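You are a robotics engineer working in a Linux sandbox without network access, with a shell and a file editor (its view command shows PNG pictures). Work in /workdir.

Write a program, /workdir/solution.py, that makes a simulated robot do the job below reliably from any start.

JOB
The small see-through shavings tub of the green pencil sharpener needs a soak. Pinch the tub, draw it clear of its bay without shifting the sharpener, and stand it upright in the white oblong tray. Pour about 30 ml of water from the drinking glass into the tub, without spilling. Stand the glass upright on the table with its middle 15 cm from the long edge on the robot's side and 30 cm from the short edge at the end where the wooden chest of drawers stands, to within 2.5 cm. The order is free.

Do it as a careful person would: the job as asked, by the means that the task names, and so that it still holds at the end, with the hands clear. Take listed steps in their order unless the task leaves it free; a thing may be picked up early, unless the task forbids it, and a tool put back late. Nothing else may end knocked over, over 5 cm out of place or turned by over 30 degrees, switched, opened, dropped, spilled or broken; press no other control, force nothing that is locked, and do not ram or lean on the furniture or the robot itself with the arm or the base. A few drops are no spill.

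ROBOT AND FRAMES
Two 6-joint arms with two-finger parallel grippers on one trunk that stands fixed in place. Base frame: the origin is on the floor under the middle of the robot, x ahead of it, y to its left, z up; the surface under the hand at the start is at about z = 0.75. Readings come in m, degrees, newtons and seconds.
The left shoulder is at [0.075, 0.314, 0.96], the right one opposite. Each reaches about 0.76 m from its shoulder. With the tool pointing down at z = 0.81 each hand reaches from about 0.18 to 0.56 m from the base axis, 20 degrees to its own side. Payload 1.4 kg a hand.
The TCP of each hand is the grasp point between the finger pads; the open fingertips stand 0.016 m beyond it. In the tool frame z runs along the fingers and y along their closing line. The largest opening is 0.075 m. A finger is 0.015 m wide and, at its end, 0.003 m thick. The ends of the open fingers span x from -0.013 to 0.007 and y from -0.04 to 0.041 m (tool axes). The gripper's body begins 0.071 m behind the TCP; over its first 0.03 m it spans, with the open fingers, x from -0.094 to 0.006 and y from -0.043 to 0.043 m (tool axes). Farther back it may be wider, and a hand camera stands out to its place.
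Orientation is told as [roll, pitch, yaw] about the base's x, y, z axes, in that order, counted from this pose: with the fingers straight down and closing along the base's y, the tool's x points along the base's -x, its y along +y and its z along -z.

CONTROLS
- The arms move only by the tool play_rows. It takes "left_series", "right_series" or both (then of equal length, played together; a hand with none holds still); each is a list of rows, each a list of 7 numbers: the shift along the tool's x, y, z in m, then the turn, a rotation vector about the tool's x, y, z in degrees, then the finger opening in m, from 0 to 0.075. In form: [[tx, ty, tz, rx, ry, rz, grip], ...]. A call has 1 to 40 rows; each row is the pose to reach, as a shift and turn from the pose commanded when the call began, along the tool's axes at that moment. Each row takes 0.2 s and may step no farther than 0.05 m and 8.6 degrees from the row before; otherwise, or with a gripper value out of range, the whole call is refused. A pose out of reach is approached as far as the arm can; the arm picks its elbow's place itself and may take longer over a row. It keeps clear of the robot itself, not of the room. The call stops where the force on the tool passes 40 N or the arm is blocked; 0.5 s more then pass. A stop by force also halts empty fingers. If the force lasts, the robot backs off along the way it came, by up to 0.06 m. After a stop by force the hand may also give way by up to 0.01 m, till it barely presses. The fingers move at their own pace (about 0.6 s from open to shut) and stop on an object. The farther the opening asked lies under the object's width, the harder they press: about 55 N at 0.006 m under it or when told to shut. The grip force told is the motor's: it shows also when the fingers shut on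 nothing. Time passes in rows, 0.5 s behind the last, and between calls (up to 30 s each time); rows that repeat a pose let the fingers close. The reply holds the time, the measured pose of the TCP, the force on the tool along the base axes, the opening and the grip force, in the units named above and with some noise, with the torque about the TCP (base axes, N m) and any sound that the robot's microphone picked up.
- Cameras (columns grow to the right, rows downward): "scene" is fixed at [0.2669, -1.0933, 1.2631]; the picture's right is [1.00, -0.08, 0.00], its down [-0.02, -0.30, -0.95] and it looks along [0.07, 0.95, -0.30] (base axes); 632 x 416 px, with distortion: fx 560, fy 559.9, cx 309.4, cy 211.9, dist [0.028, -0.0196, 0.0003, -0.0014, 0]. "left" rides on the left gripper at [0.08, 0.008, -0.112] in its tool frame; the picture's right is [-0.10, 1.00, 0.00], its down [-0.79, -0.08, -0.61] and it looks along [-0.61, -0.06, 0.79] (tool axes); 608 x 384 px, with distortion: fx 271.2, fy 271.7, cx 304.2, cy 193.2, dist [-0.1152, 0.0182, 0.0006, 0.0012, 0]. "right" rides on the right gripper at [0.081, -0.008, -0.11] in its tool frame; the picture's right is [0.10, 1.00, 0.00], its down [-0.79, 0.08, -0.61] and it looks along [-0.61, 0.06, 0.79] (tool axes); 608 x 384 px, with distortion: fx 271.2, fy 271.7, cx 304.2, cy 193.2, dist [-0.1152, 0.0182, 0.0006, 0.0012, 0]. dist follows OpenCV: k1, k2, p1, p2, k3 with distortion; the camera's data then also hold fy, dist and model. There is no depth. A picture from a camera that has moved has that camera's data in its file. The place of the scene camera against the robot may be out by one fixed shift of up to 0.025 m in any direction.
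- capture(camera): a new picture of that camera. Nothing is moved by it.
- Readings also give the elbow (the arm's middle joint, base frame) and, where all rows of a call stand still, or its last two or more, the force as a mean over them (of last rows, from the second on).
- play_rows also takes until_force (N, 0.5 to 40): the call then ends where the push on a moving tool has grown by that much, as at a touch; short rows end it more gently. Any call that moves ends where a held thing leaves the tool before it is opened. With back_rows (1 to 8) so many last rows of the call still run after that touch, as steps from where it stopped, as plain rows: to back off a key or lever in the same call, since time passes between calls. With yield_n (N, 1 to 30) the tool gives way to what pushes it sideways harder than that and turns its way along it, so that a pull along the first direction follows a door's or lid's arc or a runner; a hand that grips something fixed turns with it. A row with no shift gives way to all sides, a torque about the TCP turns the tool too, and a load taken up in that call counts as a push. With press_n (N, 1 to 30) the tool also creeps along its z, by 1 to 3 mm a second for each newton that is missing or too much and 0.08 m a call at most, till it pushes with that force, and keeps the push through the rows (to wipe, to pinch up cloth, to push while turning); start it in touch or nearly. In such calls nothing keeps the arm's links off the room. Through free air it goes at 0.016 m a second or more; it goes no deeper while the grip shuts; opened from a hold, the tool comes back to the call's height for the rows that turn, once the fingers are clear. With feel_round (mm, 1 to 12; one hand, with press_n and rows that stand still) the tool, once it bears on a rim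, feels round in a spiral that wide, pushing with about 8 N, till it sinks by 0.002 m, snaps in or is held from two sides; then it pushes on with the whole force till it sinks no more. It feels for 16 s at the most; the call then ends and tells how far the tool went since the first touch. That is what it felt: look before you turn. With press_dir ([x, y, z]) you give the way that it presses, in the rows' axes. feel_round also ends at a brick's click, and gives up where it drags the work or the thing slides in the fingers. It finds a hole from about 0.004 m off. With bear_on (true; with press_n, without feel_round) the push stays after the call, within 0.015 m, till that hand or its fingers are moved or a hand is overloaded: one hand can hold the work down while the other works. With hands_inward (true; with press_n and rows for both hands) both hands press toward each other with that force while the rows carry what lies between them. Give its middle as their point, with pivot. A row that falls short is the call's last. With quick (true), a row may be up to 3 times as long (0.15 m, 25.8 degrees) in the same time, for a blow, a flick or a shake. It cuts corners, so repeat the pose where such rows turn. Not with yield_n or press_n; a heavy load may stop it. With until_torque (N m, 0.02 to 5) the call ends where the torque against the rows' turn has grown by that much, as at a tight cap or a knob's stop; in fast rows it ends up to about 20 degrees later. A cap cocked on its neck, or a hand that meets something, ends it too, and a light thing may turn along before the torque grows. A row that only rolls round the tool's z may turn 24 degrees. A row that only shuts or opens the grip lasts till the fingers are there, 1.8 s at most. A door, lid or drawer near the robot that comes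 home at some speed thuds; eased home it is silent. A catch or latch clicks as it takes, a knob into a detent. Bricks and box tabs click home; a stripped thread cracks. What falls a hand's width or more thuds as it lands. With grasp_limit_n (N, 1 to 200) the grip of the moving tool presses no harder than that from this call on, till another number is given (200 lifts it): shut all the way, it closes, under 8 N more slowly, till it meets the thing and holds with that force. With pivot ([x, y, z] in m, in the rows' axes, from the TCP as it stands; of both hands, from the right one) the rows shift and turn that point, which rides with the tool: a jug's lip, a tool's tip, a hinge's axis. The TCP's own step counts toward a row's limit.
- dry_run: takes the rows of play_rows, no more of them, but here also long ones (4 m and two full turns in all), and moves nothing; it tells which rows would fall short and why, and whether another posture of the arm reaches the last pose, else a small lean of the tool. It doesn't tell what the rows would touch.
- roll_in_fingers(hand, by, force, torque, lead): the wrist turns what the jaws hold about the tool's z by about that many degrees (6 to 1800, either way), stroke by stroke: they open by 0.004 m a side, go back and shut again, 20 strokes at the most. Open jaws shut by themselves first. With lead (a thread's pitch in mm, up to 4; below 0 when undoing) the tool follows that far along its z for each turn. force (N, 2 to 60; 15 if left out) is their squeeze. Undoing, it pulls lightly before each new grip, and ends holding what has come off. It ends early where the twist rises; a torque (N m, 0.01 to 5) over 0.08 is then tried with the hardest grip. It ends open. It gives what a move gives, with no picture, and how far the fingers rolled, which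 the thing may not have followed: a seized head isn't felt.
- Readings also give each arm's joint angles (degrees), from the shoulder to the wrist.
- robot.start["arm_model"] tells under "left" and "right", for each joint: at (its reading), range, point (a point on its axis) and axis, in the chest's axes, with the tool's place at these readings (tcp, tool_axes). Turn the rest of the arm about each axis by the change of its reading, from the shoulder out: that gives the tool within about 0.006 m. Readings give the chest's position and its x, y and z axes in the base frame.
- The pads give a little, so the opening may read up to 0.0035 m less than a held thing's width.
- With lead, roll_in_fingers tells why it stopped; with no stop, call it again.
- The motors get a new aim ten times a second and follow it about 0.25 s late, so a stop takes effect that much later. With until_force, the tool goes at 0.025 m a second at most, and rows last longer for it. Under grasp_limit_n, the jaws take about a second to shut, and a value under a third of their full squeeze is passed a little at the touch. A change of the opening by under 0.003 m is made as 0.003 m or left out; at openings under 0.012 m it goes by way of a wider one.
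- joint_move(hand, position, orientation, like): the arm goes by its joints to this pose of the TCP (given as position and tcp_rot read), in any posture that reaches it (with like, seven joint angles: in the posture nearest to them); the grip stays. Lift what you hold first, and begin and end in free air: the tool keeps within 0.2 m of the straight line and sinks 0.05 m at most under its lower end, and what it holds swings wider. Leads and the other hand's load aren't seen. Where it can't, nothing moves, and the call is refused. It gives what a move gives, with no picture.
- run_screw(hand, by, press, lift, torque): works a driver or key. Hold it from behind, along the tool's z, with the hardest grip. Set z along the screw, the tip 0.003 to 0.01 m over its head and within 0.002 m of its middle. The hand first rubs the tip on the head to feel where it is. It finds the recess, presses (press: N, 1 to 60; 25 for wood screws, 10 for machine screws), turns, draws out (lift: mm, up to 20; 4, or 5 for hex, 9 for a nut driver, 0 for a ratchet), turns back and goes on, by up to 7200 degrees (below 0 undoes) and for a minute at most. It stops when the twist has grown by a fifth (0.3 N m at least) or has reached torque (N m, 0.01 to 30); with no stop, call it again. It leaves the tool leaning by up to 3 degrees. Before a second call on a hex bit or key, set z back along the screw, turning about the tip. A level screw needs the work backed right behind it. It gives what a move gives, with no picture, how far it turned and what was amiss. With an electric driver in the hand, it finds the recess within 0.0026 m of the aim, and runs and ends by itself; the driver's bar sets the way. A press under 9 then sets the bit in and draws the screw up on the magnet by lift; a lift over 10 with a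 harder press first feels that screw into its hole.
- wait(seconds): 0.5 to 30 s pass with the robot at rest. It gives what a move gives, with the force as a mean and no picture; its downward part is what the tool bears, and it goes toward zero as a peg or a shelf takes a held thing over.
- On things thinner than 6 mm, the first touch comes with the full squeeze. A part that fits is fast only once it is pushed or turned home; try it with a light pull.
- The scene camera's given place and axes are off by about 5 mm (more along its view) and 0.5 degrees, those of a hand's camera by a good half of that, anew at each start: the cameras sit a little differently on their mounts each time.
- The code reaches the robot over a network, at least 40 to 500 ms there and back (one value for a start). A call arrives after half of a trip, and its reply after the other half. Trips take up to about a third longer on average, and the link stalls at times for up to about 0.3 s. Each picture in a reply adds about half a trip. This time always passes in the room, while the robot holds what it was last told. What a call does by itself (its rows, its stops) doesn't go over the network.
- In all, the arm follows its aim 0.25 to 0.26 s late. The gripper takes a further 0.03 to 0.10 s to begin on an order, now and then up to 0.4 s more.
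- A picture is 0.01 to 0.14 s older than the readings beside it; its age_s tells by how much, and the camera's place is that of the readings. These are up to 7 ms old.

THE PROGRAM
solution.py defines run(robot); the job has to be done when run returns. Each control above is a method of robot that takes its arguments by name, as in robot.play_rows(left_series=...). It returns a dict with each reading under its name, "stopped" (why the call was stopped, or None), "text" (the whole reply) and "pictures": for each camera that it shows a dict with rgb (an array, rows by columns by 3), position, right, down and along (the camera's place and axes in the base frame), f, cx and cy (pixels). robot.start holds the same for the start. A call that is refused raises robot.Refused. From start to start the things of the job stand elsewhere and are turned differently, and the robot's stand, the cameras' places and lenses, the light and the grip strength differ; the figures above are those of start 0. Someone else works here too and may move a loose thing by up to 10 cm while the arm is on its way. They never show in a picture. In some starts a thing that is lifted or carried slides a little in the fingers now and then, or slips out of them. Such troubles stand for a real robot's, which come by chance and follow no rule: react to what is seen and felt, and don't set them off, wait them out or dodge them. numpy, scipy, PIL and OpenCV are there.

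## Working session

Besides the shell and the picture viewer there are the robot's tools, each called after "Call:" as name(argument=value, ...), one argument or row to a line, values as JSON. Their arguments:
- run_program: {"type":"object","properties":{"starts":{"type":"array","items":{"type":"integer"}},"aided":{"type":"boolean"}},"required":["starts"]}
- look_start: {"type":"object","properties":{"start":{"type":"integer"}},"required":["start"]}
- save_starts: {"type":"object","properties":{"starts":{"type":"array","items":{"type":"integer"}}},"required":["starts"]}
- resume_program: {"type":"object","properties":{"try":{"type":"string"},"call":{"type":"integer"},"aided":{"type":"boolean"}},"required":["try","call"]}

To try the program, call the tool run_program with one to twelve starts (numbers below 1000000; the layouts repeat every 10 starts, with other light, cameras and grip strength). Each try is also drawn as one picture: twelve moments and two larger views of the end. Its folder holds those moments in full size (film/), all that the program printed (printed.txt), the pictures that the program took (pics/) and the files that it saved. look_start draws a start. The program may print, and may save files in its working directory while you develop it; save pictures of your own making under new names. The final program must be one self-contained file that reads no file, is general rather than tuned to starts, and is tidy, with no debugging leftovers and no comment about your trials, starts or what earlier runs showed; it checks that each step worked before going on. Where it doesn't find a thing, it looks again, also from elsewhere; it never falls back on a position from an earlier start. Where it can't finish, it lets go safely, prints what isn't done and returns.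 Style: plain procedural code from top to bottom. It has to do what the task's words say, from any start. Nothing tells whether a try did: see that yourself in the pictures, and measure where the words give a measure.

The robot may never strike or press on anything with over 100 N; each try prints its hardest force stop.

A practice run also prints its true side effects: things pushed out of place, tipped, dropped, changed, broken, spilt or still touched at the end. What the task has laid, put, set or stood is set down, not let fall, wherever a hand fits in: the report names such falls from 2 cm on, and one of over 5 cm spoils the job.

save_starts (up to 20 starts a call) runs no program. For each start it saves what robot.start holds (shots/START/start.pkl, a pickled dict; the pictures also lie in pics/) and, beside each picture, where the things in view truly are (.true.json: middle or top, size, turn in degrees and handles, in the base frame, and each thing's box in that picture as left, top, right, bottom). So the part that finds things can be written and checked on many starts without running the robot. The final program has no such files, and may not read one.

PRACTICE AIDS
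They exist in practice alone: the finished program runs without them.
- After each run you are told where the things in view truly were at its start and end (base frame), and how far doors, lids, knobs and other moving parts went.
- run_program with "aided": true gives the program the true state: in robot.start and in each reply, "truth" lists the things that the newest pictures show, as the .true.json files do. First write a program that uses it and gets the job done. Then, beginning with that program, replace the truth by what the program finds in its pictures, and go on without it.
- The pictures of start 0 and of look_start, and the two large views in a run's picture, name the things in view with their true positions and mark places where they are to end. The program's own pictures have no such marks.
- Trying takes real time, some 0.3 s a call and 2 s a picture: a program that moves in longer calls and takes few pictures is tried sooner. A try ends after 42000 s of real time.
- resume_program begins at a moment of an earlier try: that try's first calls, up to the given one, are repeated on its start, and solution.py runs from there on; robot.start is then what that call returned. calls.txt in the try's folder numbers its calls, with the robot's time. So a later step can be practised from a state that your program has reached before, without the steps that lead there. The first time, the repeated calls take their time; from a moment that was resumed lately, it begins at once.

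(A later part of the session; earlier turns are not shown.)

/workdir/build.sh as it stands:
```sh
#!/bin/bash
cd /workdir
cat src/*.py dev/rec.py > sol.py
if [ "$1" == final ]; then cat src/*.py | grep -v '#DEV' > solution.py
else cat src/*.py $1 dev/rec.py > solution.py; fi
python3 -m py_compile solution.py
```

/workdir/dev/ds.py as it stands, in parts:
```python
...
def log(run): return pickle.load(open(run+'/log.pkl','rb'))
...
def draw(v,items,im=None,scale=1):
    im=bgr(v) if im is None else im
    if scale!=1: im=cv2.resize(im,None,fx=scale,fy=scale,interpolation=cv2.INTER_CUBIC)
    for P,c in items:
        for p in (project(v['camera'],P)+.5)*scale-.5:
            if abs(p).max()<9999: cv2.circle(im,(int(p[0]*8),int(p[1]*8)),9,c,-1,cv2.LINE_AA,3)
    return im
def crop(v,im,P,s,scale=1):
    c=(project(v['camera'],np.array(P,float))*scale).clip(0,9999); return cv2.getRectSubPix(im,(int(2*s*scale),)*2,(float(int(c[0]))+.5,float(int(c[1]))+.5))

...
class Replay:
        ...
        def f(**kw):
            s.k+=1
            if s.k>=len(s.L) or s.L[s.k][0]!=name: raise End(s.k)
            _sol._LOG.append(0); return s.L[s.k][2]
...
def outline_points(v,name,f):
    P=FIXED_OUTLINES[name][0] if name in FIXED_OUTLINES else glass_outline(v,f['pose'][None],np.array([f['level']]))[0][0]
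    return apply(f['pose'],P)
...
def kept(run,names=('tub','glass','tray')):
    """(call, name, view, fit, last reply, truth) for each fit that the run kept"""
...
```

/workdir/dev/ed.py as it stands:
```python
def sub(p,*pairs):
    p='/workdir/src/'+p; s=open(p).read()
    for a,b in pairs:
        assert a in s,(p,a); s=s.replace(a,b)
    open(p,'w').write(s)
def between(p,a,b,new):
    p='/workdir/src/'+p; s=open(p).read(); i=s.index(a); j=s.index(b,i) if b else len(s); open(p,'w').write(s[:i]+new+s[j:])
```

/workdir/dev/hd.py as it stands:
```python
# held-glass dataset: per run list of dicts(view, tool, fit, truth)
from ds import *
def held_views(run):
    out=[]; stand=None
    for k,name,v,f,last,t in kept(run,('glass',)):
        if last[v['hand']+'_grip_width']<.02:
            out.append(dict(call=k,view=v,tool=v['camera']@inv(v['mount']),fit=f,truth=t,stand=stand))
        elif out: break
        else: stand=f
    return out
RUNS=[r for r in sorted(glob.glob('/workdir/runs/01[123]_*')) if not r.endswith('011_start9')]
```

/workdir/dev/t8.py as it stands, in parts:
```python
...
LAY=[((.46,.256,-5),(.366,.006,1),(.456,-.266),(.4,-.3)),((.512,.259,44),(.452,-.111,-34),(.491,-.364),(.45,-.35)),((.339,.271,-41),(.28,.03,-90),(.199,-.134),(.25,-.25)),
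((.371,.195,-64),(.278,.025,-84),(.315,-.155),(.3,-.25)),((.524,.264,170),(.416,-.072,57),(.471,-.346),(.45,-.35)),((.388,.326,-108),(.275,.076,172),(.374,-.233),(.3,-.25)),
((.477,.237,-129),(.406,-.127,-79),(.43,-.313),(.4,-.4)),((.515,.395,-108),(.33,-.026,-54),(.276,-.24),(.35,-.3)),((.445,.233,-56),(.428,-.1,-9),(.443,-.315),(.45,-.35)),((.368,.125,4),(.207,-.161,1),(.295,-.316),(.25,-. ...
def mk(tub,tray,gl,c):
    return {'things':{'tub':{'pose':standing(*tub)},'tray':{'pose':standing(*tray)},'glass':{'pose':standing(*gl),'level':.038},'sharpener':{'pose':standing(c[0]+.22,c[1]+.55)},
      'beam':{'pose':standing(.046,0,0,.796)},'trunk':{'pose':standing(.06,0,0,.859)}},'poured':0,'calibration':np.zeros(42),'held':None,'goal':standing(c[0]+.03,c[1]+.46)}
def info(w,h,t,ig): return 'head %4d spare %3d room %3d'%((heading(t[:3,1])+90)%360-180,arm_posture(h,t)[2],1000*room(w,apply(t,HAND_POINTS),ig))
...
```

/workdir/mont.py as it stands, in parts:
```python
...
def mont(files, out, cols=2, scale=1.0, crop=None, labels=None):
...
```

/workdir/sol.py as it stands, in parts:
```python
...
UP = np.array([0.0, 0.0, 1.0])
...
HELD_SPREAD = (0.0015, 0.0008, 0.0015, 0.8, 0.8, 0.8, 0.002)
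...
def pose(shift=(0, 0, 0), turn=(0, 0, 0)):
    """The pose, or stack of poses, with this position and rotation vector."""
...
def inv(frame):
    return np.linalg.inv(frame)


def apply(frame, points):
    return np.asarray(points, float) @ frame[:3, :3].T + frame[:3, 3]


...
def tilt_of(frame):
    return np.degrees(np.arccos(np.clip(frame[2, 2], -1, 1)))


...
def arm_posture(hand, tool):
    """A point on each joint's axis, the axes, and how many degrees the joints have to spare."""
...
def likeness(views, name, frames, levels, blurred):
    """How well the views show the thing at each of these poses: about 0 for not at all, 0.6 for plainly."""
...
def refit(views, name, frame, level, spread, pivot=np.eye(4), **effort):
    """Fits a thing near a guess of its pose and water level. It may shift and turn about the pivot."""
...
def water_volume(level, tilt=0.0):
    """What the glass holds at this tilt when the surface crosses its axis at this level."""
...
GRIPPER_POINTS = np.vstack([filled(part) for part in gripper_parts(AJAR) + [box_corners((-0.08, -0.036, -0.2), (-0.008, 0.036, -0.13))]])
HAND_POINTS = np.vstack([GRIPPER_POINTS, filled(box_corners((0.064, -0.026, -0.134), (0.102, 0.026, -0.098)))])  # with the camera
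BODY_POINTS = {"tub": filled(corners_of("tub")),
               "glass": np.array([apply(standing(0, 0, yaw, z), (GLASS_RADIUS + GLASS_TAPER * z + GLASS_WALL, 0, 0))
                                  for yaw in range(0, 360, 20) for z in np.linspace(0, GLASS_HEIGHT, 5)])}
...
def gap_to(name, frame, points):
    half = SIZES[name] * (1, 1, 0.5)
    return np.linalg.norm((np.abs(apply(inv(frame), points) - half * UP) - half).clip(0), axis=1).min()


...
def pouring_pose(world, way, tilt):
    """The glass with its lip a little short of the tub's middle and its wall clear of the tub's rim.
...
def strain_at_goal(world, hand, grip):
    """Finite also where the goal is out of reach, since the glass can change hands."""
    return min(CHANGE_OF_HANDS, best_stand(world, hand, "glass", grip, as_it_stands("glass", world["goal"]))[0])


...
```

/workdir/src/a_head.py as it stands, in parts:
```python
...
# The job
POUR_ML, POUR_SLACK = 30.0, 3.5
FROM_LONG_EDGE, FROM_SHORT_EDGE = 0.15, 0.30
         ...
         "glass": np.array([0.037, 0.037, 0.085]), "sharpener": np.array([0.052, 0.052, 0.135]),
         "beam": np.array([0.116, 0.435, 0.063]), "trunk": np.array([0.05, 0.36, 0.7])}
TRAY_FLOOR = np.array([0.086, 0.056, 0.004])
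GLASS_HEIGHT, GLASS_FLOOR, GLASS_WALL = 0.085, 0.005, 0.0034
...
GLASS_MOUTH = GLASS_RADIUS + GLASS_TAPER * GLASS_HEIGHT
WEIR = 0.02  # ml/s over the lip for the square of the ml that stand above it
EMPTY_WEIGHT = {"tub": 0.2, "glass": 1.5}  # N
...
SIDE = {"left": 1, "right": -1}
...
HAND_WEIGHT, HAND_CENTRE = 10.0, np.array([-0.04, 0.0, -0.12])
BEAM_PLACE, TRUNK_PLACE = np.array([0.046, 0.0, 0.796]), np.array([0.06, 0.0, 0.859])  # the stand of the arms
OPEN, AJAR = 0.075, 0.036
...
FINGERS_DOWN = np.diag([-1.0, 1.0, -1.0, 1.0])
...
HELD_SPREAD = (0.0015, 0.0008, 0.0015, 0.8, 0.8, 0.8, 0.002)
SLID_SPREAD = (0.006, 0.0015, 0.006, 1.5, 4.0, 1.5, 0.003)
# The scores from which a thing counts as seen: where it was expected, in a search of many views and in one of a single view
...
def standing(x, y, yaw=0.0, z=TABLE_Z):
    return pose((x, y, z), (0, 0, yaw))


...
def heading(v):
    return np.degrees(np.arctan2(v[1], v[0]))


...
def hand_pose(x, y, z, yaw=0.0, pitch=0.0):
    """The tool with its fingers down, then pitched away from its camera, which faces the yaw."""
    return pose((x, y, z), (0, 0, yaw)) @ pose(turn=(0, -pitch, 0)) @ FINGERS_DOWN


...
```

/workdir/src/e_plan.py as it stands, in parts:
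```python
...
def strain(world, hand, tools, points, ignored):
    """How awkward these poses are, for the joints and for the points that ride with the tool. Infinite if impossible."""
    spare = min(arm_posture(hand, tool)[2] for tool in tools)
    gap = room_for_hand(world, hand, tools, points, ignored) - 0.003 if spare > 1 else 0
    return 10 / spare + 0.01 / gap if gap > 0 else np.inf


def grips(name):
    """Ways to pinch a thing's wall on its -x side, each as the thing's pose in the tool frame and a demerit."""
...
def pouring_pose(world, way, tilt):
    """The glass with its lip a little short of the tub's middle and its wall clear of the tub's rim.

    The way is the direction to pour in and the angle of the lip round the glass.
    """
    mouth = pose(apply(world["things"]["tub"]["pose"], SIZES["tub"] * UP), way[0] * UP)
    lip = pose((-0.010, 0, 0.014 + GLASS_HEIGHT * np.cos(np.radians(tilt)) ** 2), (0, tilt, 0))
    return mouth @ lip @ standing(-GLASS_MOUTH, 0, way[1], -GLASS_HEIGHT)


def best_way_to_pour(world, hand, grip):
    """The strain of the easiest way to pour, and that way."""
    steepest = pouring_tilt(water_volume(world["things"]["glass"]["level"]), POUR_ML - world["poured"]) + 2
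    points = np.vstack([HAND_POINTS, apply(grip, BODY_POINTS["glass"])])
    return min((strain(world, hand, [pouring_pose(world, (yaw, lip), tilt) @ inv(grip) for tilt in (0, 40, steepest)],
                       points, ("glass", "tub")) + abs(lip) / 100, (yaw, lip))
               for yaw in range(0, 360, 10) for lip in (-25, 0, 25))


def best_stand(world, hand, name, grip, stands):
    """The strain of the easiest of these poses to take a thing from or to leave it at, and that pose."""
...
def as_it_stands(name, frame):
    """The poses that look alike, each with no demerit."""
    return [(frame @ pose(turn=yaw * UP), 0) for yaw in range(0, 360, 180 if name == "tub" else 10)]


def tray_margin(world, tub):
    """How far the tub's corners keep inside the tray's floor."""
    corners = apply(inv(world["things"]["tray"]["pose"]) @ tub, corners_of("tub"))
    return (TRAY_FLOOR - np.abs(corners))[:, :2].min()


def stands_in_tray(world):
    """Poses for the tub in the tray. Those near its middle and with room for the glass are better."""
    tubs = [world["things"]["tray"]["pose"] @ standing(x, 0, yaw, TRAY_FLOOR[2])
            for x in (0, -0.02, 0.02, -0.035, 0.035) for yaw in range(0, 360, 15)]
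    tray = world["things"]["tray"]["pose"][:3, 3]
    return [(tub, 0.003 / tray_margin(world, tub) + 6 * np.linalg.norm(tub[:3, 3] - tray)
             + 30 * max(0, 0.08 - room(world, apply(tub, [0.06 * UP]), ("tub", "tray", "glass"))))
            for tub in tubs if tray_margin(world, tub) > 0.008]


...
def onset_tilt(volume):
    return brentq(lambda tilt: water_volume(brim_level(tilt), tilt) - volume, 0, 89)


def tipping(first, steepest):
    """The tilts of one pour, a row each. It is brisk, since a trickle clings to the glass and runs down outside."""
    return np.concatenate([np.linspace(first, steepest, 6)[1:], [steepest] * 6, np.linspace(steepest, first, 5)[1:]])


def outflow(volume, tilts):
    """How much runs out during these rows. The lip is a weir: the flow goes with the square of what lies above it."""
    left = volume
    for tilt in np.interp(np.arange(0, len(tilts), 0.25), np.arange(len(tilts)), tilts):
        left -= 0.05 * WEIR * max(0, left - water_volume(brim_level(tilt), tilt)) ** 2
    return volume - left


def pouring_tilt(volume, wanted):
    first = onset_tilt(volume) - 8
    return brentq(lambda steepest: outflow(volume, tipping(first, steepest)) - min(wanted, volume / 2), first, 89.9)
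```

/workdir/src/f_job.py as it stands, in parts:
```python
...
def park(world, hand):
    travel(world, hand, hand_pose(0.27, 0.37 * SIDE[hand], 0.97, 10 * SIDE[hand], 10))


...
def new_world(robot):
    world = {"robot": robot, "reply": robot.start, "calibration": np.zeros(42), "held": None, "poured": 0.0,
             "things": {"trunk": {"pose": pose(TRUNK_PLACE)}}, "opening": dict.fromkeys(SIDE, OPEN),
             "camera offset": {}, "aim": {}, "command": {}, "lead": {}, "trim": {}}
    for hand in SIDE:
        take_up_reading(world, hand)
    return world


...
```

```bash
cd /workdir
cd dev; python3 - <<'E'
from hd import *
ims=[];lab=[]
for run,calls in (('013_start6',(67,71)),('013_start4',(73,77)),('014_start11',(38,)),('015_start11',(49,))):
    for h in held_views('../runs/'+run):
        if h['call'] in calls:
            v=h['view']; f=h['fit']
            P=outline_points(v,'glass',f); ims.append(crop(v,draw(v,[(P,(0,255,0))],scale=2),apply(f['pose'],.05*UP),105,2)); lab.append(f'{run} {h["call"]} {f["score"]:.2f} true {h["truth"]["tilt"]} fit {tilt_of(f["pose"]):.1f}')
mont(ims,'/workdir/v/a.png',3,labels=lab)
E
```

```text
(no output)
```

View /workdir/v/a.png

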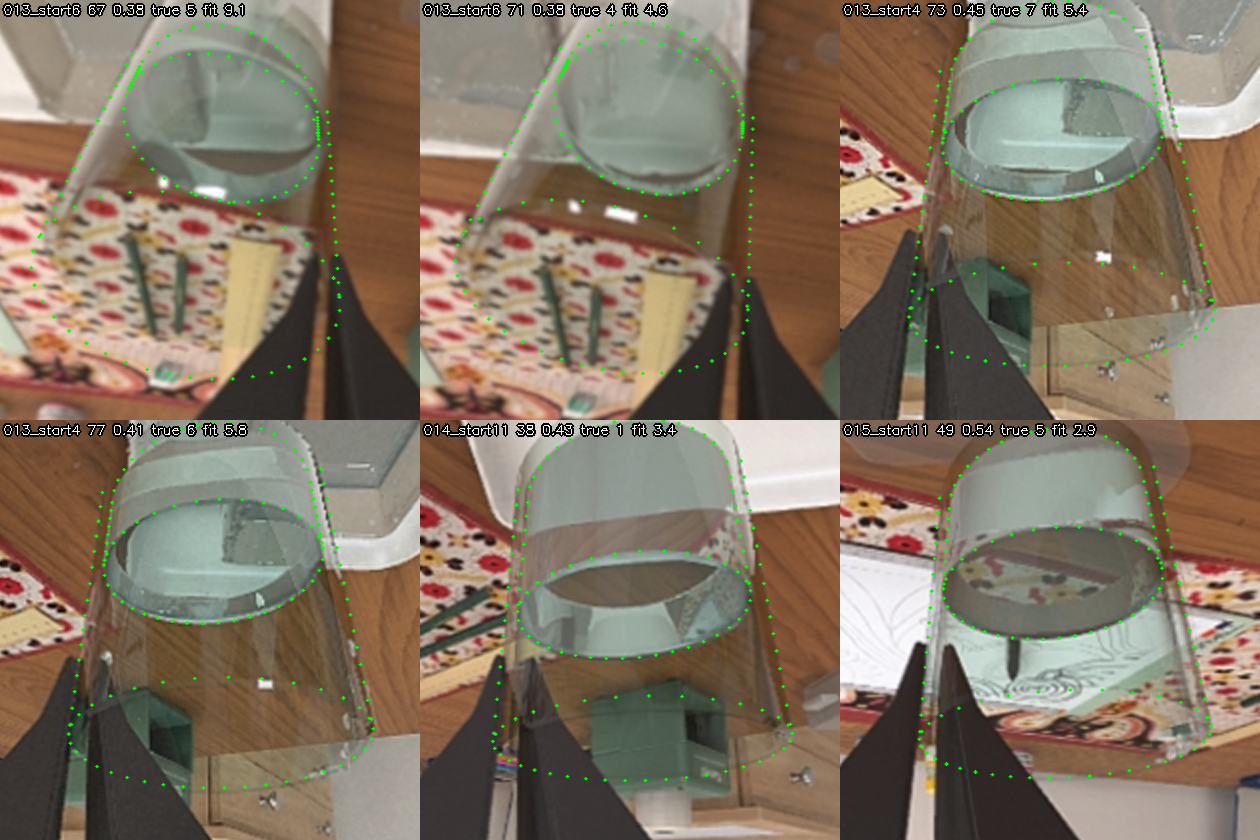

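```bash
cd /workdir/dev; cat > t15.py <<'E'
from hd import *
for run in sys.argv[1:]:
    H=held_views(run); L=log(run); hand=H[0]['view']['hand']
    K=[k for k in kept(run,('glass',)) if k[0]<H[0]['call']][-1]; off=apply(K[3]['pose'],.0425*UP)-K[5]['centre']
    W=[];D=[];X=[]
    for h in H:
        last=[x[2] for x in L[:h['call']] if 'left_position' in x[2]][-1]
        g=inv(H[0]['tool'])@H[0]['fit']['pose']; c=apply(inv(h['tool']@g),h['truth']['centre']+off)-.0425*UP
        W.append(last[hand+'_grip_width']*1000); D.append(c[2]*1000); X.append(c[1]*1000)
    print(run[-11:],'w',' '.join('%.1f'%w for w in W),'| up',' '.join('%.0f'%d for d in D),'| side',' '.join('%.0f'%d for d in X))
E
python3 t15.py ../runs/01[235]_*
```

```text
/012_start4 w 5.4 5.1 4.9 4.9 4.6 | up -1 -2 -1 -2 -4 | side -0 -3 -4 -5 -7
/012_start5 w 5.4 5.4 5.4 5.4 5.4 | up -2 -2 1 -2 -2 | side -1 2 0 2 5
/012_start6 w 5.0 5.0 5.0 5.0 5.0 | up 1 1 -2 1 1 | side 0 -0 1 0 -5
/012_start7 w 5.8 5.8 5.8 5.6 5.6 | up -2 -2 -2 -2 -1 | side 0 4 3 4 5
/012_start8 w 6.0 6.0 6.0 6.0 6.0 | up -1 -1 -0 -1 -1 | side -0 1 1 1 2
013_start11 w 4.0 4.0 4.0 4.0 4.0 4.0 3.6 3.6 3.6 3.6 3.6 3.3 3.0 | up -1 -0 -0 -1 -0 -1 -2 -2 -2 -3 -1 -2 -4 | side 0 2 3 2 2 3 3 2 3 2 2 0 -0
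/013_start4 w 5.4 5.1 5.1 5.1 5.1 5.1 5.1 4.9 4.9 4.6 4.6 4.6 4.6 | up -1 -1 -1 -0 -1 -1 -1 -2 -2 -2 -2 -1 -2 | side -1 1 2 1 2 1 1 -2 -2 -4 -4 -4 -2
/013_start6 w 5.6 5.3 5.3 5.3 4.7 4.7 4.7 3.1 3.1 2.8 2.8 | up 0 -1 1 -0 -2 -8 -6 -17 -15 -17 -17 | side -1 5 6 6 7 9 11 7 8 7 2
/013_start8 w 5.6 5.5 5.5 5.3 5.2 4.9 4.9 4.6 4.6 4.6 4.6 4.6 4.6 | up -2 -1 -2 -2 -2 -2 -3 -10 -11 -13 -12 -12 -14 | side -0 1 1 -3 -2 -5 -6 -6 -5 -5 -5 -5 -3
015_start11 w 5.6 5.6 5.6 5.6 5.3 5.3 5.0 5.0 | up -1 -1 -2 -2 -3 -2 -2 -2 | side -0 -0 -0 -3 -3 -2 -6 -6
015_start14 w 5.2 5.2 5.2 5.2 5.2 5.2 5.2 5.2 5.2 | up -1 -1 -2 -2 -2 -1 -1 -1 -2 | side 0 -1 -1 -0 -0 -1 -0 -1 3
015_start16 w 5.1 5.1 5.1 4.8 4.8 4.8 4.6 4.6 4.6 | up -1 -1 -2 -1 -1 -1 -2 -2 -2 | side 0 0 0 1 0 1 0 0 -4
015_start18 w 5.3 5.3 5.3 5.3 5.3 5.3 4.9 4.9 4.9 | up -0 0 0 -1 -1 -1 0 0 -2 | side 0 0 0 1 0 0 0 0 2
/015_start4 w 5.1 5.1 5.1 5.1 5.1 5.1 5.1 5.1 5.1 | up -1 -1 -1 -2 -1 -1 -1 -1 -1 | side -0 0 -0 -0 -0 -0 -0 0 2
```

```bash
cd /workdir
cd dev; cat > t16.py <<'E'
from hd import *
import time
def fit_held(view,name,tool,grip,level):
    expected=tool@grip; fits=[]
    levels=level+np.arange(-0.018,0.008,0.001)
    for drop,spread in ((0,HELD_SPREAD),(0,SLID),(0.007,SLID),(0.014,SLID)):
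        guess=pose(-drop*UP)@expected
        l=levels[likeness([view],name,np.array([guess]*len(levels)),levels,True).argmax()]
        fits.append(refit([view],name,guess,l,spread,inv(guess)@tool))
    return fits
SLID=(0.003,0.001,0.003,1.0,4.0,1.5,0.003)
for run in sys.argv[1:]:
    H=held_views(run); print(run)
    K=[k for k in kept(run,('glass',)) if k[0]<H[0]['call']][-1]; off=apply(K[3]['pose'],.0425*UP)-K[5]['centre']
    g=inv(H[0]['tool'])@H[0]['fit']['pose']; l=H[0]['stand']['level']
    for h in H:
        F=fit_held(h['view'],'glass',h['tool'],g,l)
        k=int(np.argmax([f['score']+(.035 if i==0 else 0) for i,f in enumerate(F)])); f=F[k]
        if h['truth']['tilt']<30: g,l=inv(h['tool'])@f['pose'],f['level']
        print(h['call'],k,' '.join('%.2f/%-2.0f'%(x['score'],1000*np.linalg.norm(apply(x['pose'],.0425*UP)-h['truth']['centre']-off)) for x in F),'tilt',h['truth']['tilt'],'%.1f'%tilt_of(f['pose']),'V %.0f'%water_volume(f['level'],tilt_of(f['pose'])))
E
time python3 t16.py ../runs/013_start{6,8,4}
```

```text
../runs/013_start6
53 0 0.51/0  0.51/1  0.50/1  0.40/4  tilt 3 3.0 V 103
55 0 0.41/5  0.42/5  0.39/8  0.29/12 tilt 2 0.5 V 97
57 0 0.44/5  0.44/5  0.40/4  0.33/12 tilt 45 45.7 V 105
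59 0 0.39/4  0.41/4  0.41/4  0.31/15 tilt 3 1.5 V 89
61 1 0.37/5  0.42/5  0.39/4  0.30/9  tilt 47 46.5 V 94
63 0 0.34/10 0.33/8  0.37/5  0.35/8  tilt 6 0.8 V 73
65 1 0.30/7  0.46/6  0.44/5  0.33/5  tilt 50 49.1 V 86
67 3 0.34/17 0.38/18 0.38/10 0.40/5  tilt 5 3.6 V 72
69 0 0.35/6  0.36/6  0.30/5  0.23/9  tilt 63 62.8 V 69
71 0 0.37/6  0.39/8  0.39/5  0.38/12 tilt 4 3.4 V 23
73 0 0.52/7  0.54/7  0.54/7  0.52/8  tilt 1 2.3 V 25
../runs/013_start8
54 0 0.53/1  0.53/1  0.53/1  0.34/8  tilt 1 0.7 V 128
56 0 0.44/1  0.44/1  0.44/1  0.26/7  tilt 0 1.1 V 127
58 0 0.37/2  0.37/2  0.37/3  0.17/14 tilt 41 40.3 V 129
60 0 0.42/2  0.42/2  0.42/1  0.36/9  tilt 3 2.4 V 111
62 0 0.33/3  0.34/3  0.33/4  0.26/14 tilt 44 43.4 V 114
64 0 0.40/3  0.43/2  0.43/2  0.35/10 tilt 5 3.5 V 97
66 0 0.34/2  0.34/2  0.35/2  0.31/12 tilt 46 47.6 V 88
68 2 0.34/9  0.34/10 0.44/2  0.44/2  tilt 5 4.9 V 89
70 0 0.39/2  0.40/2  0.40/3  0.31/8  tilt 49 49.6 V 88
72 0 0.42/2  0.42/2  0.42/2  0.37/13 tilt 4 3.4 V 79
74 0 0.32/2  0.33/2  0.32/4  0.26/14 tilt 51 51.3 V 78
76 0 0.40/2  0.41/2  0.41/2  0.37/13 tilt 3 3.2 V 76
78 0 0.57/3  0.57/3  0.57/3  0.57/3  tilt 1 1.8 V 75
../runs/013_start4
55 0 0.53/1  0.53/1  0.43/6  0.32/9  tilt 2 2.8 V 136
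57 0 0.43/2  0.43/2  0.39/9  0.29/10 tilt 1 1.0 V 133
59 0 0.36/2  0.37/2  0.36/3  0.20/19 tilt 40 39.2 V 134
61 0 0.44/1  0.44/1  0.41/7  0.42/11 tilt 1 1.4 V 115
63 1 0.34/3  0.38/4  0.37/4  0.27/13 tilt 44 42.1 V 122
65 0 0.44/2  0.44/2  0.44/2  0.41/11 tilt 1 0.8 V 100
67 0 0.36/2  0.36/2  0.36/4  0.32/14 tilt 47 46.8 V 102
69 0 0.43/2  0.44/1  0.44/1  0.41/12 tilt 4 0.9 V 84
71 0 0.31/3  0.34/3  0.30/6  0.27/22 tilt 50 49.9 V 81
73 0 0.42/3  0.45/2  0.39/7  0.39/7  tilt 7 2.4 V 72
75 0 0.29/2  0.29/2  0.25/10 0.13/14 tilt 52 55.3 V 60
77 0 0.40/3  0.43/2  0.43/1  0.38/11 tilt 6 2.1 V 66
79 0 0.56/4  0.58/3  0.58/3  0.57/4  tilt 1 2.5 V 67
real	0m11.997s
user	0m12.251s
sys	0m0.291s
```

```bash
cd /workdir/dev && cat t8.py && grep -E 'grasp|TROUBLE|!!|find|goal' ../runs/011_start9/say.txt | cut -c1-220 | head -24
```

```text
from ds import *
import sol,time,json
sol._OUT[0]=sys.stdout
LAY=[((.46,.256,-5),(.366,.006,1),(.456,-.266),(.4,-.3)),((.512,.259,44),(.452,-.111,-34),(.491,-.364),(.45,-.35)),((.339,.271,-41),(.28,.03,-90),(.199,-.134),(.25,-.25)),
((.371,.195,-64),(.278,.025,-84),(.315,-.155),(.3,-.25)),((.524,.264,170),(.416,-.072,57),(.471,-.346),(.45,-.35)),((.388,.326,-108),(.275,.076,172),(.374,-.233),(.3,-.25)),
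((.477,.237,-129),(.406,-.127,-79),(.43,-.313),(.4,-.4)),((.515,.395,-108),(.33,-.026,-54),(.276,-.24),(.35,-.3)),((.445,.233,-56),(.428,-.1,-9),(.443,-.315),(.45,-.35)),((.368,.125,4),(.207,-.161,1),(.295,-.316),(.25,-.35))]
def mk(tub,tray,gl,c):
    return {'things':{'tub':{'pose':standing(*tub)},'tray':{'pose':standing(*tray)},'glass':{'pose':standing(*gl),'level':.038},'sharpener':{'pose':standing(c[0]+.22,c[1]+.55)},
      'beam':{'pose':standing(.046,0,0,.796)},'trunk':{'pose':standing(.06,0,0,.859)}},'poured':0,'calibration':np.zeros(42),'held':None,'goal':standing(c[0]+.03,c[1]+.46)}
def info(w,h,t,ig): return 'head %4d spare %3d room %3d'%((heading(t[:3,1])+90)%360-180,arm_posture(h,t)[2],1000*room(w,apply(t,HAND_POINTS),ig))
if __name__=='__main__':
  print(len(HAND_POINTS))
  for k,l in enumerate(LAY):
    w=mk(*l); t0=time.time(); print('layout',k)
    try:
        h,g,s=best_grasp(w,'tub',lambda h,g:best_stand(w,h,'tub',g,stands_in_tray(w))[0])
        c,e=best_stand(w,h,'tub',g,stands_in_tray(w)); print('   tub',info(w,h,s@inv(g),('tub','tray')),'|',info(w,h,e@inv(g),('tub','tray')),(inv(w['things']['tray']['pose'])@e)[:2,3])
        w['things']['tub']['pose']=e
        h,g,s=best_grasp(w,'glass',lambda h,g:best_way_to_pour(w,h,g)[0]+min(5,best_stand(w,h,'glass',g,as_it_stands('glass',w['goal']))[0]))
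        c,y=best_way_to_pour(w,h,g); c2,e=best_stand(w,h,'glass',g,as_it_stands('glass',w['goal']))
        print('   glass',info(w,h,s@inv(g),('glass',)),'| pour',y,[info(w,h,pouring_pose(w,y,t)@inv(g),('glass',)) for t in (0,72)],'|',info(w,h,e@inv(g),('glass',)),round(time.time()-t0,1))
    except Trouble as x: print('   ',x)
[24] goal [0.266 0.11 ] sharpener [ 0.001 -0.001]
[24] find tray [(0.66, 0), (0.49, 26), (0.48, 42), (0.43, 49), (0.38, 74), (0.47, 11), (0.27, 74), (0.28, 282)] [ 0.195 -0.162  0.75 ] 0.0001 0.6582 0.001
[24] find glass [(0.45, 0), (0.16, 459), (0.13, 556), (0.12, 454), (0.45, 0), (0.11, 345), (0.13, 560), (0.11, 457)] [ 0.284 -0.318  0.75 ] 0.0404 0.4536 0.0043
[24] find tub [(0.55, 0), (0.25, 62), (0.55, 0), (0.21, 75), (0.18, 115), (0.19, 64), (0.2, 249), (0.55, 0)] [0.356 0.133 0.75 ] 0.0002 0.5538 0.0042
[24] grasp tub 4.2128 right pitch 15 yaw 3
[47] grasp glass 5.046 right pitch 6 yaw -150
[57] TROUBLE the glass cannot be tipped over the tub
[90] goal [0.266 0.111] sharpener [0.001 0.   ]
[90] find tray [(0.65, 0), (0.52, 26), (0.45, 49), (0.43, 41), (0.32, 70), (0.46, 12), (0.24, 280), (0.29, 185)] [ 0.195 -0.162  0.75 ] 0.0 0.6473 0.0097
[90] find glass [(0.44, 0), (0.16, 171), (0.44, 0), (0.13, 527), (0.12, 570), (0.15, 174), (0.11, 565), (0.13, 169)] [ 0.284 -0.318  0.75 ] 0.0403 0.4403 0.0012
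[90] find tub [(0.28, 2), (0.19, 425), (0.17, 192), (0.16, 226), (0.13, 63), (0.19, 211), (0.16, 173), (0.17, 345)] [ 0.216 -0.163  0.754] 0.0002 0.4054 1.0214
[90] grasp glass 5.2972 left pitch 45 yaw -140
[94] !! None ['left hand out of reach, approached as far as the arm can: row 5 (row 5: the arm would meet the other arm; short by 0.01 m and 0.0 degrees)']
[94] TROUBLE the left arm was stopped (out of reach)
[120] goal [0.266 0.111] sharpener [ 0.004 -0.   ]
[120] find tray [(0.56, 0), (0.48, 29), (0.38, 49), (0.44, 41), (0.31, 282), (0.38, 172), (0.35, 75), (0.37, 41)] [ 0.197 -0.162  0.75 ] -0.0001 0.5611 0.0101
[120] find glass [(0.45, 0), (0.15, 167), (0.34, 0), (0.15, 176), (0.11, 571), (0.1, 561), (0.35, 0), (0.1, 174)] [ 0.285 -0.322  0.75 ] 0.0409 0.4457 0.0049
[120] find tub [(0.29, 2), (0.19, 438), (0.19, 419), (0.22, 330), (0.17, 112), (0.2, 348), (0.17, 211), (0.21, 260)] [ 0.217 -0.163  0.754] -0.0 0.3856 1.2205
[120] grasp glass 5.28 right pitch 6 yaw -150
[130] TROUBLE the glass cannot be tipped over the tub
[162] goal [0.266 0.112] sharpener [ 0.002 -0.002]
[162] find tray [(0.65, 0), (0.5, 27), (0.41, 49), (0.42, 41), (0.35, 74), (0.27, 282), (0.46, 11), (0.23, 279)] [ 0.196 -0.163  0.75 ] -0.0002 0.6475 0.0042
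[162] find glass [(0.44, 0), (0.14, 170), (0.14, 556), (0.12, 569), (0.11, 572), (0.1, 338), (0.11, 169), (0.11, 530)] [ 0.28 -0.32  0.75] 0.0404 0.4421 0.0061
[162] find tub [(0.28, 2), (0.21, 436), (0.19, 421), (0.15, 109), (0.19, 266), (0.19, 407), (0.15, 190), (0.17, 255)] [ 0.217 -0.163  0.755] 0.0001 0.3934 0.9552
```

```bash
cd /workdir/dev && python3 - <<'E'
from ed import *
sub('e_plan.py',('''    return np.concatenate([np.linspace(first, steepest, 6)[1:], [steepest] * 6, np.linspace(steepest, first, 5)[1:]])''',
'''    return np.concatenate([np.linspace(first, steepest, 6)[1:], np.linspace(steepest, first - 4, 5)[1:], np.linspace(first - 4, 0, 13)[1:]])'''))
sub('a_head.py',('WEIR = 0.02 ','WEIR = 0.027 '))
E
cd .. && ./build.sh && cd dev && python3 - <<'E'
from t8 import *
print([ (v,round(onset_tilt(v),1),round(pouring_tilt(v,30),1)) for v in (80,90,98,110,125,140,160)])
for v,r,s,o in ((124.8,41.95,65.4,27),(100.6,47.15,71.7,27.9),(120.8,42.83,66.35,24.3),(98.2,47.65,72.39,32.2),(134.2,39.72,63.22,27.1)): print(o,round(outflow(v,tipping(r,s)),1))
for dx in (0,.02,.035,.045):
  for dy in (0,.012):
    w=mk(*LAY[9]); w['things']['tub']['pose']=w['things']['tray']['pose']@standing(dx,dy,90,.004); t0=time.time()
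    R=sorted((best_way_to_pour(w,h,g),h,round(tilt_of(g@FINGERS_DOWN)),int(np.sign(g[1,3])),best_stand(w,h,'glass',g,as_it_stands('glass',w['things']['glass']['pose']))[0],strain_at_goal(w,h,g)) for h in SIDE for g,_ in grips('glass'))
    print(dx,dy,round(time.time()-t0,1),[(round(a[0],1),a[1],h[0],p,s,round(c,1),round(d,1)) for a,h,p,s,c,d in R[:5]])
    R=sorted((best_stand(w,h,'tub',g,[(w['things']['tray']['pose']@standing(dx,dy,y,.004),0)])[0],y,h[0],round(tilt_of(g@FINGERS_DOWN)),round(1000*tray_margin(w,w['things']['tray']['pose']@standing(dx,dy,y,.004)))) for h in SIDE for g,_ in grips('tub') for y in range(0,360,15))
    print('     tub',[(round(r[0],1),*r[1:]) for r in R if r[4]>4][:4])
E
```

```text
[(80, 59.7, 80.2), (90, 57.4, 76.7), (98, 55.7, 74.1), (110, 53.1, 70.6), (125, 49.9, 66.7), (140, 46.3, 63.2), (160, 40.7, 59.0)]
27 26.3
27.9 26.1
24.3 26.2
32.2 26.1
27.1 26.3
0 0 2.0 [(inf, (0, -25), 'l', 6, -1, inf, 0.5), (inf, (0, -25), 'l', 6, 1, inf, 0.5), (inf, (0, -25), 'l', 15, -1, inf, 0.4), (inf, (0, -25), 'l', 15, 1, inf, 0.6), (inf, (0, -25), 'l', 25, -1, inf, 0.5)]
     tub [(0.9, 150, 'l', 45, 10), (0.9, 165, 'l', 45, 16), (0.9, 135, 'l', 45, 7), (1.0, 180, 'l', 35, 24)]
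0 0.012 1.9 [(inf, (0, -25), 'l', 6, -1, inf, 0.5), (inf, (0, -25), 'l', 6, 1, inf, 0.5), (inf, (0, -25), 'l', 15, -1, inf, 0.4), (inf, (0, -25), 'l', 15, 1, inf, 0.6), (inf, (0, -25), 'l', 25, -1, inf, 0.5)]
     tub [(1.0, 180, 'l', 25, 12), (1.0, 180, 'l', 35, 12), (1.1, 180, 'l', 15, 12), (1.1, 180, 'l', 45, 12)]
0.02 0 2.0 [(2.0, (270, -25), 'r', 6, -1, 0.4, 1.0), (inf, (0, -25), 'l', 6, -1, inf, 0.5), (inf, (0, -25), 'l', 6, 1, inf, 0.5), (inf, (0, -25), 'l', 15, -1, inf, 0.4), (inf, (0, -25), 'l', 15, 1, inf, 0.6)]
     tub [(0.5, 180, 'l', 35, 24), (0.5, 165, 'l', 45, 16), (0.5, 165, 'l', 35, 16), (0.5, 180, 'l', 25, 24)]
0.02 0.012 2.0 [(2.4, (270, -25), 'r', 6, -1, 0.4, 1.0), (inf, (0, -25), 'l', 6, -1, inf, 0.5), (inf, (0, -25), 'l', 6, 1, inf, 0.5), (inf, (0, -25), 'l', 15, -1, inf, 0.4), (inf, (0, -25), 'l', 15, 1, inf, 0.6)]
     tub [(0.5, 180, 'l', 35, 12), (0.5, 180, 'l', 25, 12), (0.5, 180, 'l', 45, 12), (0.6, 180, 'l', 15, 12)]
0.035 0 2.0 [(1.7, (270, -25), 'r', 6, -1, 0.4, 1.0), (4.2, (100, 25), 'r', 15, 1, 0.4, 0.5), (8.3, (270, -25), 'r', 15, -1, 0.4, 0.7), (12.3, (120, 25), 'r', 6, 1, 0.4, 0.6), (inf, (0, -25), 'l', 6, -1, inf, 0.5)]
     tub [(0.4, 180, 'l', 35, 13), (0.4, 180, 'l', 45, 13), (0.4, 165, 'l', 45, 6), (0.4, 165, 'l', 35, 6)]
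0.035 0.012 2.0 [(1.6, (270, -25), 'r', 6, -1, 0.4, 1.0), (6.8, (100, 25), 'r', 15, 1, 0.4, 0.5), (14.6, (120, 25), 'r', 6, 1, 0.4, 0.6), (inf, (0, -25), 'l', 6, -1, inf, 0.5), (inf, (0, -25), 'l', 6, 1, inf, 0.5)]
     tub [(0.4, 180, 'l', 35, 12), (0.4, 180, 'l', 25, 12), (0.4, 180, 'l', 45, 12), (0.5, 180, 'r', 5, 12)]
0.045 0 2.0 [(1.7, (270, -25), 'r', 6, -1, 0.4, 1.0), (1.9, (110, 25), 'r', 15, 1, 0.4, 0.5), (2.4, (110, 25), 'r', 25, 1, 0.4, 0.4), (2.6, (280, -25), 'r', 15, -1, 0.4, 0.7), (2.7, (120, 25), 'r', 6, 1, 0.4, 0.6)]
     tub [(1.1, 270, 'r', 5, 9), (1.3, 90, 'r', 5, 9), (1.3, 270, 'l', 5, 9), (inf, 90, 'l', 5, 9)]
0.045 0.012 2.0 [(1.6, (270, -25), 'r', 6, -1, 0.4, 1.0), (2.1, (110, 25), 'r', 15, 1, 0.4, 0.5), (2.4, (110, 25), 'r', 25, 1, 0.4, 0.4), (2.8, (280, -25), 'r', 15, -1, 0.4, 0.7), (2.9, (110, 25), 'r', 35, 1, 0.5, 0.3)]
     tub [(1.1, 270, 'r', 5, 6), (1.2, 270, 'l', 5, 6), (1.2, 90, 'r', 5, 6), (inf, 90, 'l', 5, 6)]
```

```bash
cd /workdir/dev && cat > t17.py <<'E'
from t8 import *
w=mk(*LAY[9]); w['things']['tub']['pose']=w['things']['tray']['pose']@standing(.035,0,0,.004)
for h in SIDE:
  for g,_ in grips('glass'):
    out=[]
    for yaw in range(0,360,10):
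        T=[pouring_pose(w,(yaw,0),t)@inv(g) for t in (0,40,76)]
        sp=min(arm_posture(h,t)[2] for t in T)
        if sp>0:
            P=np.vstack([apply(t,np.vstack([HAND_POINTS,apply(g,BODY_POINTS['glass'])])) for t in T]); G=np.vstack([apply(t,GRIPPER_POINTS) for t in T])
            out.append('%d:%d/%d/%d/%d'%(yaw,sp,*[1000*gap_to(n,w['things'][n]['pose'],p) for n,p in (('beam',P),('beam',G),('trunk',P))]))
    print(h[0],round(tilt_of(g@FINGERS_DOWN)),int(np.sign(g[1,3])),' '.join(out))
E
python3 t17.py; python3 - <<'E'
import cv2
im=cv2.imread('/workdir/start0/pics/000_scene.png'); cv2.imwrite('/workdir/v/a.png',im)
E
```

```text
l 6 1 
l 15 1 20:5/0/6/0 30:4/0/6/0
l 25 1 10:4/0/6/0 20:7/0/6/0 30:14/0/6/0 40:18/0/7/0 50:7/0/18/0
l 35 1 0:3/0/6/0 10:6/0/6/0 20:13/0/6/0 30:22/0/6/0 40:33/0/9/0 50:28/0/20/0 60:14/0/32/0 70:1/0/30/0
l 45 1 0:4/0/7/0 10:11/0/7/0 20:21/0/7/0 30:32/0/7/0 40:27/0/11/0 50:22/0/21/0 60:19/0/26/0 70:15/0/10/0 350:1/0/7/0
l 6 -1 
l 15 -1 190:1/0/0/0 200:6/0/0/0
l 25 -1 170:4/0/0/0 180:14/0/0/0 190:16/0/0/0 200:9/0/0/0 210:5/0/0/0
l 35 -1 160:10/0/0/0 170:24/0/0/0 180:36/0/0/0 190:25/0/0/0 200:16/0/0/0 210:8/0/0/0 220:3/0/0/0
l 45 -1 150:10/0/0/31 160:19/0/0/6 170:21/0/0/0 180:25/0/0/0 190:31/0/0/0 200:25/0/0/0 210:14/0/0/0 220:6/0/0/0 230:1/0/0/0
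r 6 1 120:4/14/14/0 130:14/6/6/0 140:10/3/3/0 150:6/1/1/0 160:6/1/1/0 170:0/1/1/0
r 15 1 110:4/9/9/0 120:14/3/3/0 130:9/0/0/0 140:6/0/0/0 150:6/0/0/0
r 25 1 100:2/4/4/0 110:12/0/0/0 120:9/0/0/0 130:5/0/0/0 140:5/0/0/0
r 35 1 90:0/0/0/0 100:7/0/0/0 110:9/0/0/0 120:4/0/0/0 130:3/0/0/0
r 45 1 110:1/0/0/0
r 6 -1 270:6/17/62/18 280:6/17/57/1 290:8/14/41/0 300:12/0/26/0 310:9/0/14/0 320:0/0/7/0
r 15 -1 280:4/12/57/0 290:5/12/44/0 300:7/0/29/0 310:12/0/16/0 320:8/0/7/0 330:0/0/6/0
r 25 -1 290:2/5/44/0 300:4/0/31/0 310:7/0/18/0 320:12/0/7/0 330:7/0/6/0
r 35 -1 300:0/0/32/0 310:3/0/20/0 320:6/0/9/0 330:8/0/6/0 340:4/0/6/0
r 45 -1 320:1/0/11/0 330:0/0/7/0 350:0/0/7/0
```

View /workdir/v/a.png

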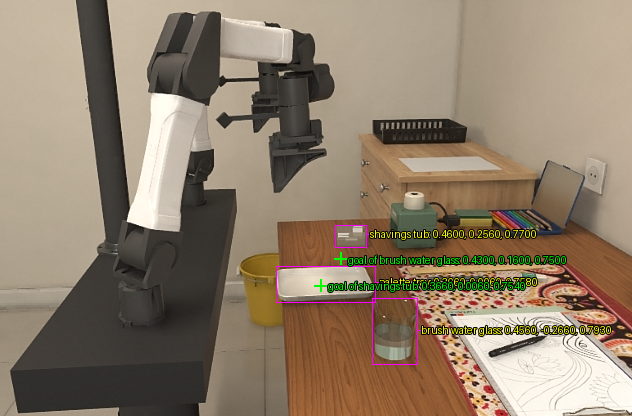

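```bash
cd /workdir/dev && python3 - <<'E'
from ed import *
sub('a_head.py',('''"beam": np.array([0.116, 0.435, 0.063]), "trunk": np.array([0.05, 0.36, 0.7])}''',
'''"beam": np.array([0.116, 0.435, 0.063]), "pole": np.array([0.03, 0.03, 0.7]),
         "left shoulder": np.array([0.06, 0.055, 0.3]), "right shoulder": np.array([0.06, 0.055, 0.3])}'''),
('''BEAM_PLACE, TRUNK_PLACE = np.array([0.046, 0.0, 0.796]), np.array([0.06, 0.0, 0.859])  # the stand of the arms''',
'''BEAM_PLACE = np.array([0.046, 0.0, 0.796])  # the arms stand on this beam, which may overhang the table
ON_THE_BEAM = {"pole": (-0.04, 0.0, 0.859), "left shoulder": (0.06, 0.3, 0.859), "right shoulder": (0.06, -0.3, 0.859)}'''),
('SLID_SPREAD = (0.006, 0.0015, 0.006, 1.5, 4.0, 1.5, 0.003)','SLID_SPREAD = (0.003, 0.001, 0.003, 1.0, 4.0, 1.5, 0.003)'),
('POUR_ML, POUR_SLACK = 30.0, 3.5','POUR_ML, POUR_SLACK = 30.0, 5.0'))
sub('e_plan.py',('''    The way is the direction to pour in and the angle of the lip round the glass.
''','''    The way is the direction to pour in, the angle of the lip round the glass and its least height over the rim.
'''),
('''0.014 + GLASS_HEIGHT * np.cos(np.radians(tilt)) ** 2), (0, tilt, 0))''','''max(way[2], 0.014 + GLASS_HEIGHT * np.cos(np.radians(tilt)) ** 2)), (0, tilt, 0))'''),
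('''    return min((strain(world, hand, [pouring_pose(world, (yaw, lip), tilt) @ inv(grip) for tilt in (0, 40, steepest)],
                       points, ("glass", "tub")) + abs(lip) / 100, (yaw, lip))
               for yaw in range(0, 360, 10) for lip in (-25, 0, 25))''',
'''    ways = [(yaw, lip, height) for yaw in range(0, 360, 10) for lip in (-20, 0, 20) for height in (0.02, 0.04)]
    return min((strain(world, hand, [pouring_pose(world, way, tilt) @ inv(grip) for tilt in (steepest, 40, 0)],
                       points, ("glass", "tub")) + abs(way[1]) / 20 + 25 * way[2], way) for way in ways)'''),
('''30 * max(0, 0.08 - room''','''40 * max(0, 0.09 - room'''))
sub('f_job.py',('''"things": {"trunk": {"pose": pose(TRUNK_PLACE)}}, "opening": dict.fromkeys(SIDE, OPEN),
             "camera''','''"things": {name: {"pose": pose(place)} for name, place in ON_THE_BEAM.items()},
             "opening": dict.fromkeys(SIDE, OPEN), "camera'''),
('hand_pose(0.27, 0.37 * SIDE[hand], 0.97, 10 * SIDE[hand], 10)','hand_pose(0.24, 0.49 * SIDE[hand], 0.99, 40 * SIDE[hand], 10)'))
s=open('t8.py').read().replace("'trunk':{'pose':standing(.06,0,0,.859)}","**{n:{'pose':pose(p)} for n,p in ON_THE_BEAM.items()}"); open('t8.py','w').write(s)
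E
cd .. && ./build.sh && cd dev && python3 t8.py | cut -c1-200; python3 - <<'E'
from t8 import *
w=mk(*LAY[9])
for h in SIDE:
  for g,d in grips('tub'):
    c,s=best_stand(w,h,'tub',g,as_it_stands('tub',w['things']['tub']['pose'])); c2,e=best_stand(w,h,'tub',g,stands_in_tray(w))
    print(h[0],round(tilt_of(g@FINGERS_DOWN)),int(np.sign(g[1,3])),round(c,1),[info(w,h,s@inv(g),('tub','tray')) for s,_ in as_it_stands('tub',w['things']['tub']['pose'])],round(c2,1),e[0,3].round(3),round(heading(e[:3,0])))
E
```

```text
533
layout 0
[-1] grasp tub 0.9518 left pitch 15 yaw -5
   tub head  -94 spare  29 room  91 | head  -88 spare  57 room 116 [ 0. -0.]
[-1] grasp glass 2.2366 right pitch 35 yaw 130
   glass head   40 spare  52 room 178 | pour (150, 0, 0.02) ['head   60 spare  62 room  74', 'head   60 spare  29 room  53'] | head   20 spare  27 room  53 1.8
layout 1
[-1] grasp tub 1.2945 left pitch 25 yaw 44
   tub head  -46 spare  60 room  55 | head -109 spare  25 room 172 [-0.02 -0.  ]
[-1] grasp glass 2.1079 right pitch 35 yaw 110
   glass head   20 spare  57 room 154 | pour (140, 0, 0.02) ['head   50 spare  58 room  75', 'head   50 spare  28 room  53'] | head   10 spare  28 room  98 1.6
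layout 2
[-1] grasp tub 1.5902 left pitch 15 yaw -41
   tub head   49 spare  22 room  19 | head  -90 spare  53 room  68 [0. 0.]
[-1] grasp glass 3.8126 right pitch 25 yaw -150
   glass head  120 spare  28 room  42 | pour (180, 0, 0.04) ['head   90 spare  41 room  75', 'head   90 spare  23 room  39'] | head   50 spare  22 room  42 2.9
layout 3
[-1] grasp tub 1.1258 left pitch 15 yaw -64
   tub head   26 spare  34 room  35 | head  -84 spare  53 room  74 [-0. -0.]
[-1] grasp glass 2.6201 left pitch 25 yaw -10
   glass head  -99 spare  45 room  73 | pour (50, 0, 0.02) ['head  -40 spare  53 room  49', 'head  -39 spare  15 room  23'] | head   40 spare  40 room  61 4.2
layout 4
[-1] grasp tub 1.063 left pitch 25 yaw -10
   tub head   80 spare  30 room  81 | head  -33 spare  49 room 135 [0. 0.]
[-1] grasp glass 2.1179 right pitch 35 yaw 120
   glass head   30 spare  53 room 176 | pour (140, 0, 0.02) ['head   50 spare  60 room  77', 'head   50 spare  29 room  53'] | head   10 spare  28 room  65 1.6
layout 5
[-1] grasp tub 1.8835 left pitch 35 yaw -108
   tub head  -18 spare  25 room  25 | head  -98 spare  34 room  98 [0. 0.]
[-1] grasp glass 2.8652 right pitch 35 yaw -140
   glass head  -50 spare  45 room 115 | pour (320, 0, 0.02) ['head   49 spare  62 room  36', 'head   49 spare  25 room  15'] | head   90 spare  35 room  53 2.4
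layout 6
[-1] grasp tub 1.2459 left pitch 25 yaw 51
   tub head  -38 spare  50 room  37 | head  -79 spare  41 room 113 [-0.02  0.  ]
[-1] grasp glass 1.9819 right pitch 25 yaw 120
   glass head   30 spare  53 room 107 | pour (150, 0, 0.02) ['head   60 spare  43 room  73', 'head   60 spare  23 room  55'] | head   10 spare  48 room  48 1.6
layout 7
[-1] grasp tub 0.9648 left pitch 25 yaw -108
   tub head  -18 spare  57 room  62 | head  -54 spare  55 room  89 [ 0. -0.]
[-1] grasp glass 2.3756 right pitch 35 yaw 170
   glass head   80 spare  26 room  94 | pour (150, 0, 0.02) ['head   60 spare  52 room  76', 'head   60 spare  22 room  42'] | head   30 spare  45 room  68 2.6
layout 8
[-1] grasp tub 1.0028 left pitch 25 yaw 124
   tub head   34 spare  58 room  74 | head  -98 spare  31 room 125 [ 0. -0.]
[-1] grasp glass 2.1536 right pitch 35 yaw 130
   glass head   40 spare  51 room 149 | pour (140, 0, 0.02) ['head   50 spare  58 room  74', 'head   50 spare  26 room  53'] | head   10 spare  28 room  91 1.6
layout 9
[-1] grasp tub 4.0782 right pitch 15 yaw 4
   tub head   94 spare  25 room  38 | head  -59 spare  20 room  10 [0.02 0.  ]
[-1] grasp glass 4.9357 right pitch 15 yaw 160
   glass head   70 spare  35 room  96 | pour (120, 20, 0.04) ['head   50 spare  30 room  53', 'head   75 spare  20 room  30'] | head   40 spare  47 room  47 2.3
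l 5 1 0.5 ['head  -85 spare  47 room  38', 'head   94 spare   1 room   0'] inf 0.207 1
l 15 1 0.5 ['head  -85 spare  40 room  38', 'head   94 spare  -3 room   0'] inf 0.207 1
l 25 1 0.6 ['head  -85 spare  34 room  38', 'head   94 spare  -8 room   0'] inf 0.207 1
l 35 1 0.6 ['head  -85 spare  29 room  38', 'head   94 spare -15 room   0'] 3.2 0.242 -74
l 45 1 0.7 ['head  -85 spare  24 room  38', 'head   94 spare -22 room   1'] inf 0.207 1
l 5 -1 inf ['head   94 spare  -4 room  38', 'head  -86 spare  48 room   0'] 2.0 0.242 -89
l 15 -1 inf ['head   94 spare -10 room  38', 'head  -86 spare  55 room   0'] 1.6 0.242 -179
l 25 -1 inf ['head   94 spare -16 room  38', 'head  -86 spare  52 room   0'] 1.3 0.242 -179
l 35 -1 inf ['head   94 spare -22 room  38', 'head  -86 spare  47 room   0'] 1.2 0.242 -179
l 45 -1 inf ['head   94 spare -29 room  38', 'head  -86 spare  37 room   0'] 1.3 0.242 -179
r 5 1 inf ['head  -85 spare -23 room  38', 'head   94 spare -22 room   0'] 1.4 0.242 -179
r 15 1 inf ['head  -85 spare -26 room  38', 'head   94 spare  -3 room   0'] 1.9 0.242 -179
r 25 1 inf ['head  -85 spare -29 room  38', 'head   94 spare  14 room   0'] 3.5 0.227 -149
r 35 1 inf ['head  -85 spare -34 room  38', 'head   94 spare  32 room   0'] inf 0.207 1
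r 45 1 inf ['head  -85 spare -53 room  38', 'head   94 spare  47 room   1'] inf 0.207 1
r 5 -1 inf ['head   94 spare   5 room  38', 'head  -86 spare -17 room   0'] 1.9 0.242 -89
r 15 -1 0.7 ['head   94 spare  25 room  38', 'head  -86 spare -20 room   0'] 3.4 0.227 -149
r 25 -1 0.5 ['head   94 spare  45 room  38', 'head  -86 spare -39 room   0'] inf 0.207 1
r 35 -1 0.5 ['head   94 spare  57 room  38', 'head  -86 spare -58 room   0'] inf 0.207 1
r 45 -1 0.5 ['head   94 spare  50 room  38', 'head  -86 spare -77 room   0'] inf 0.207 1
```

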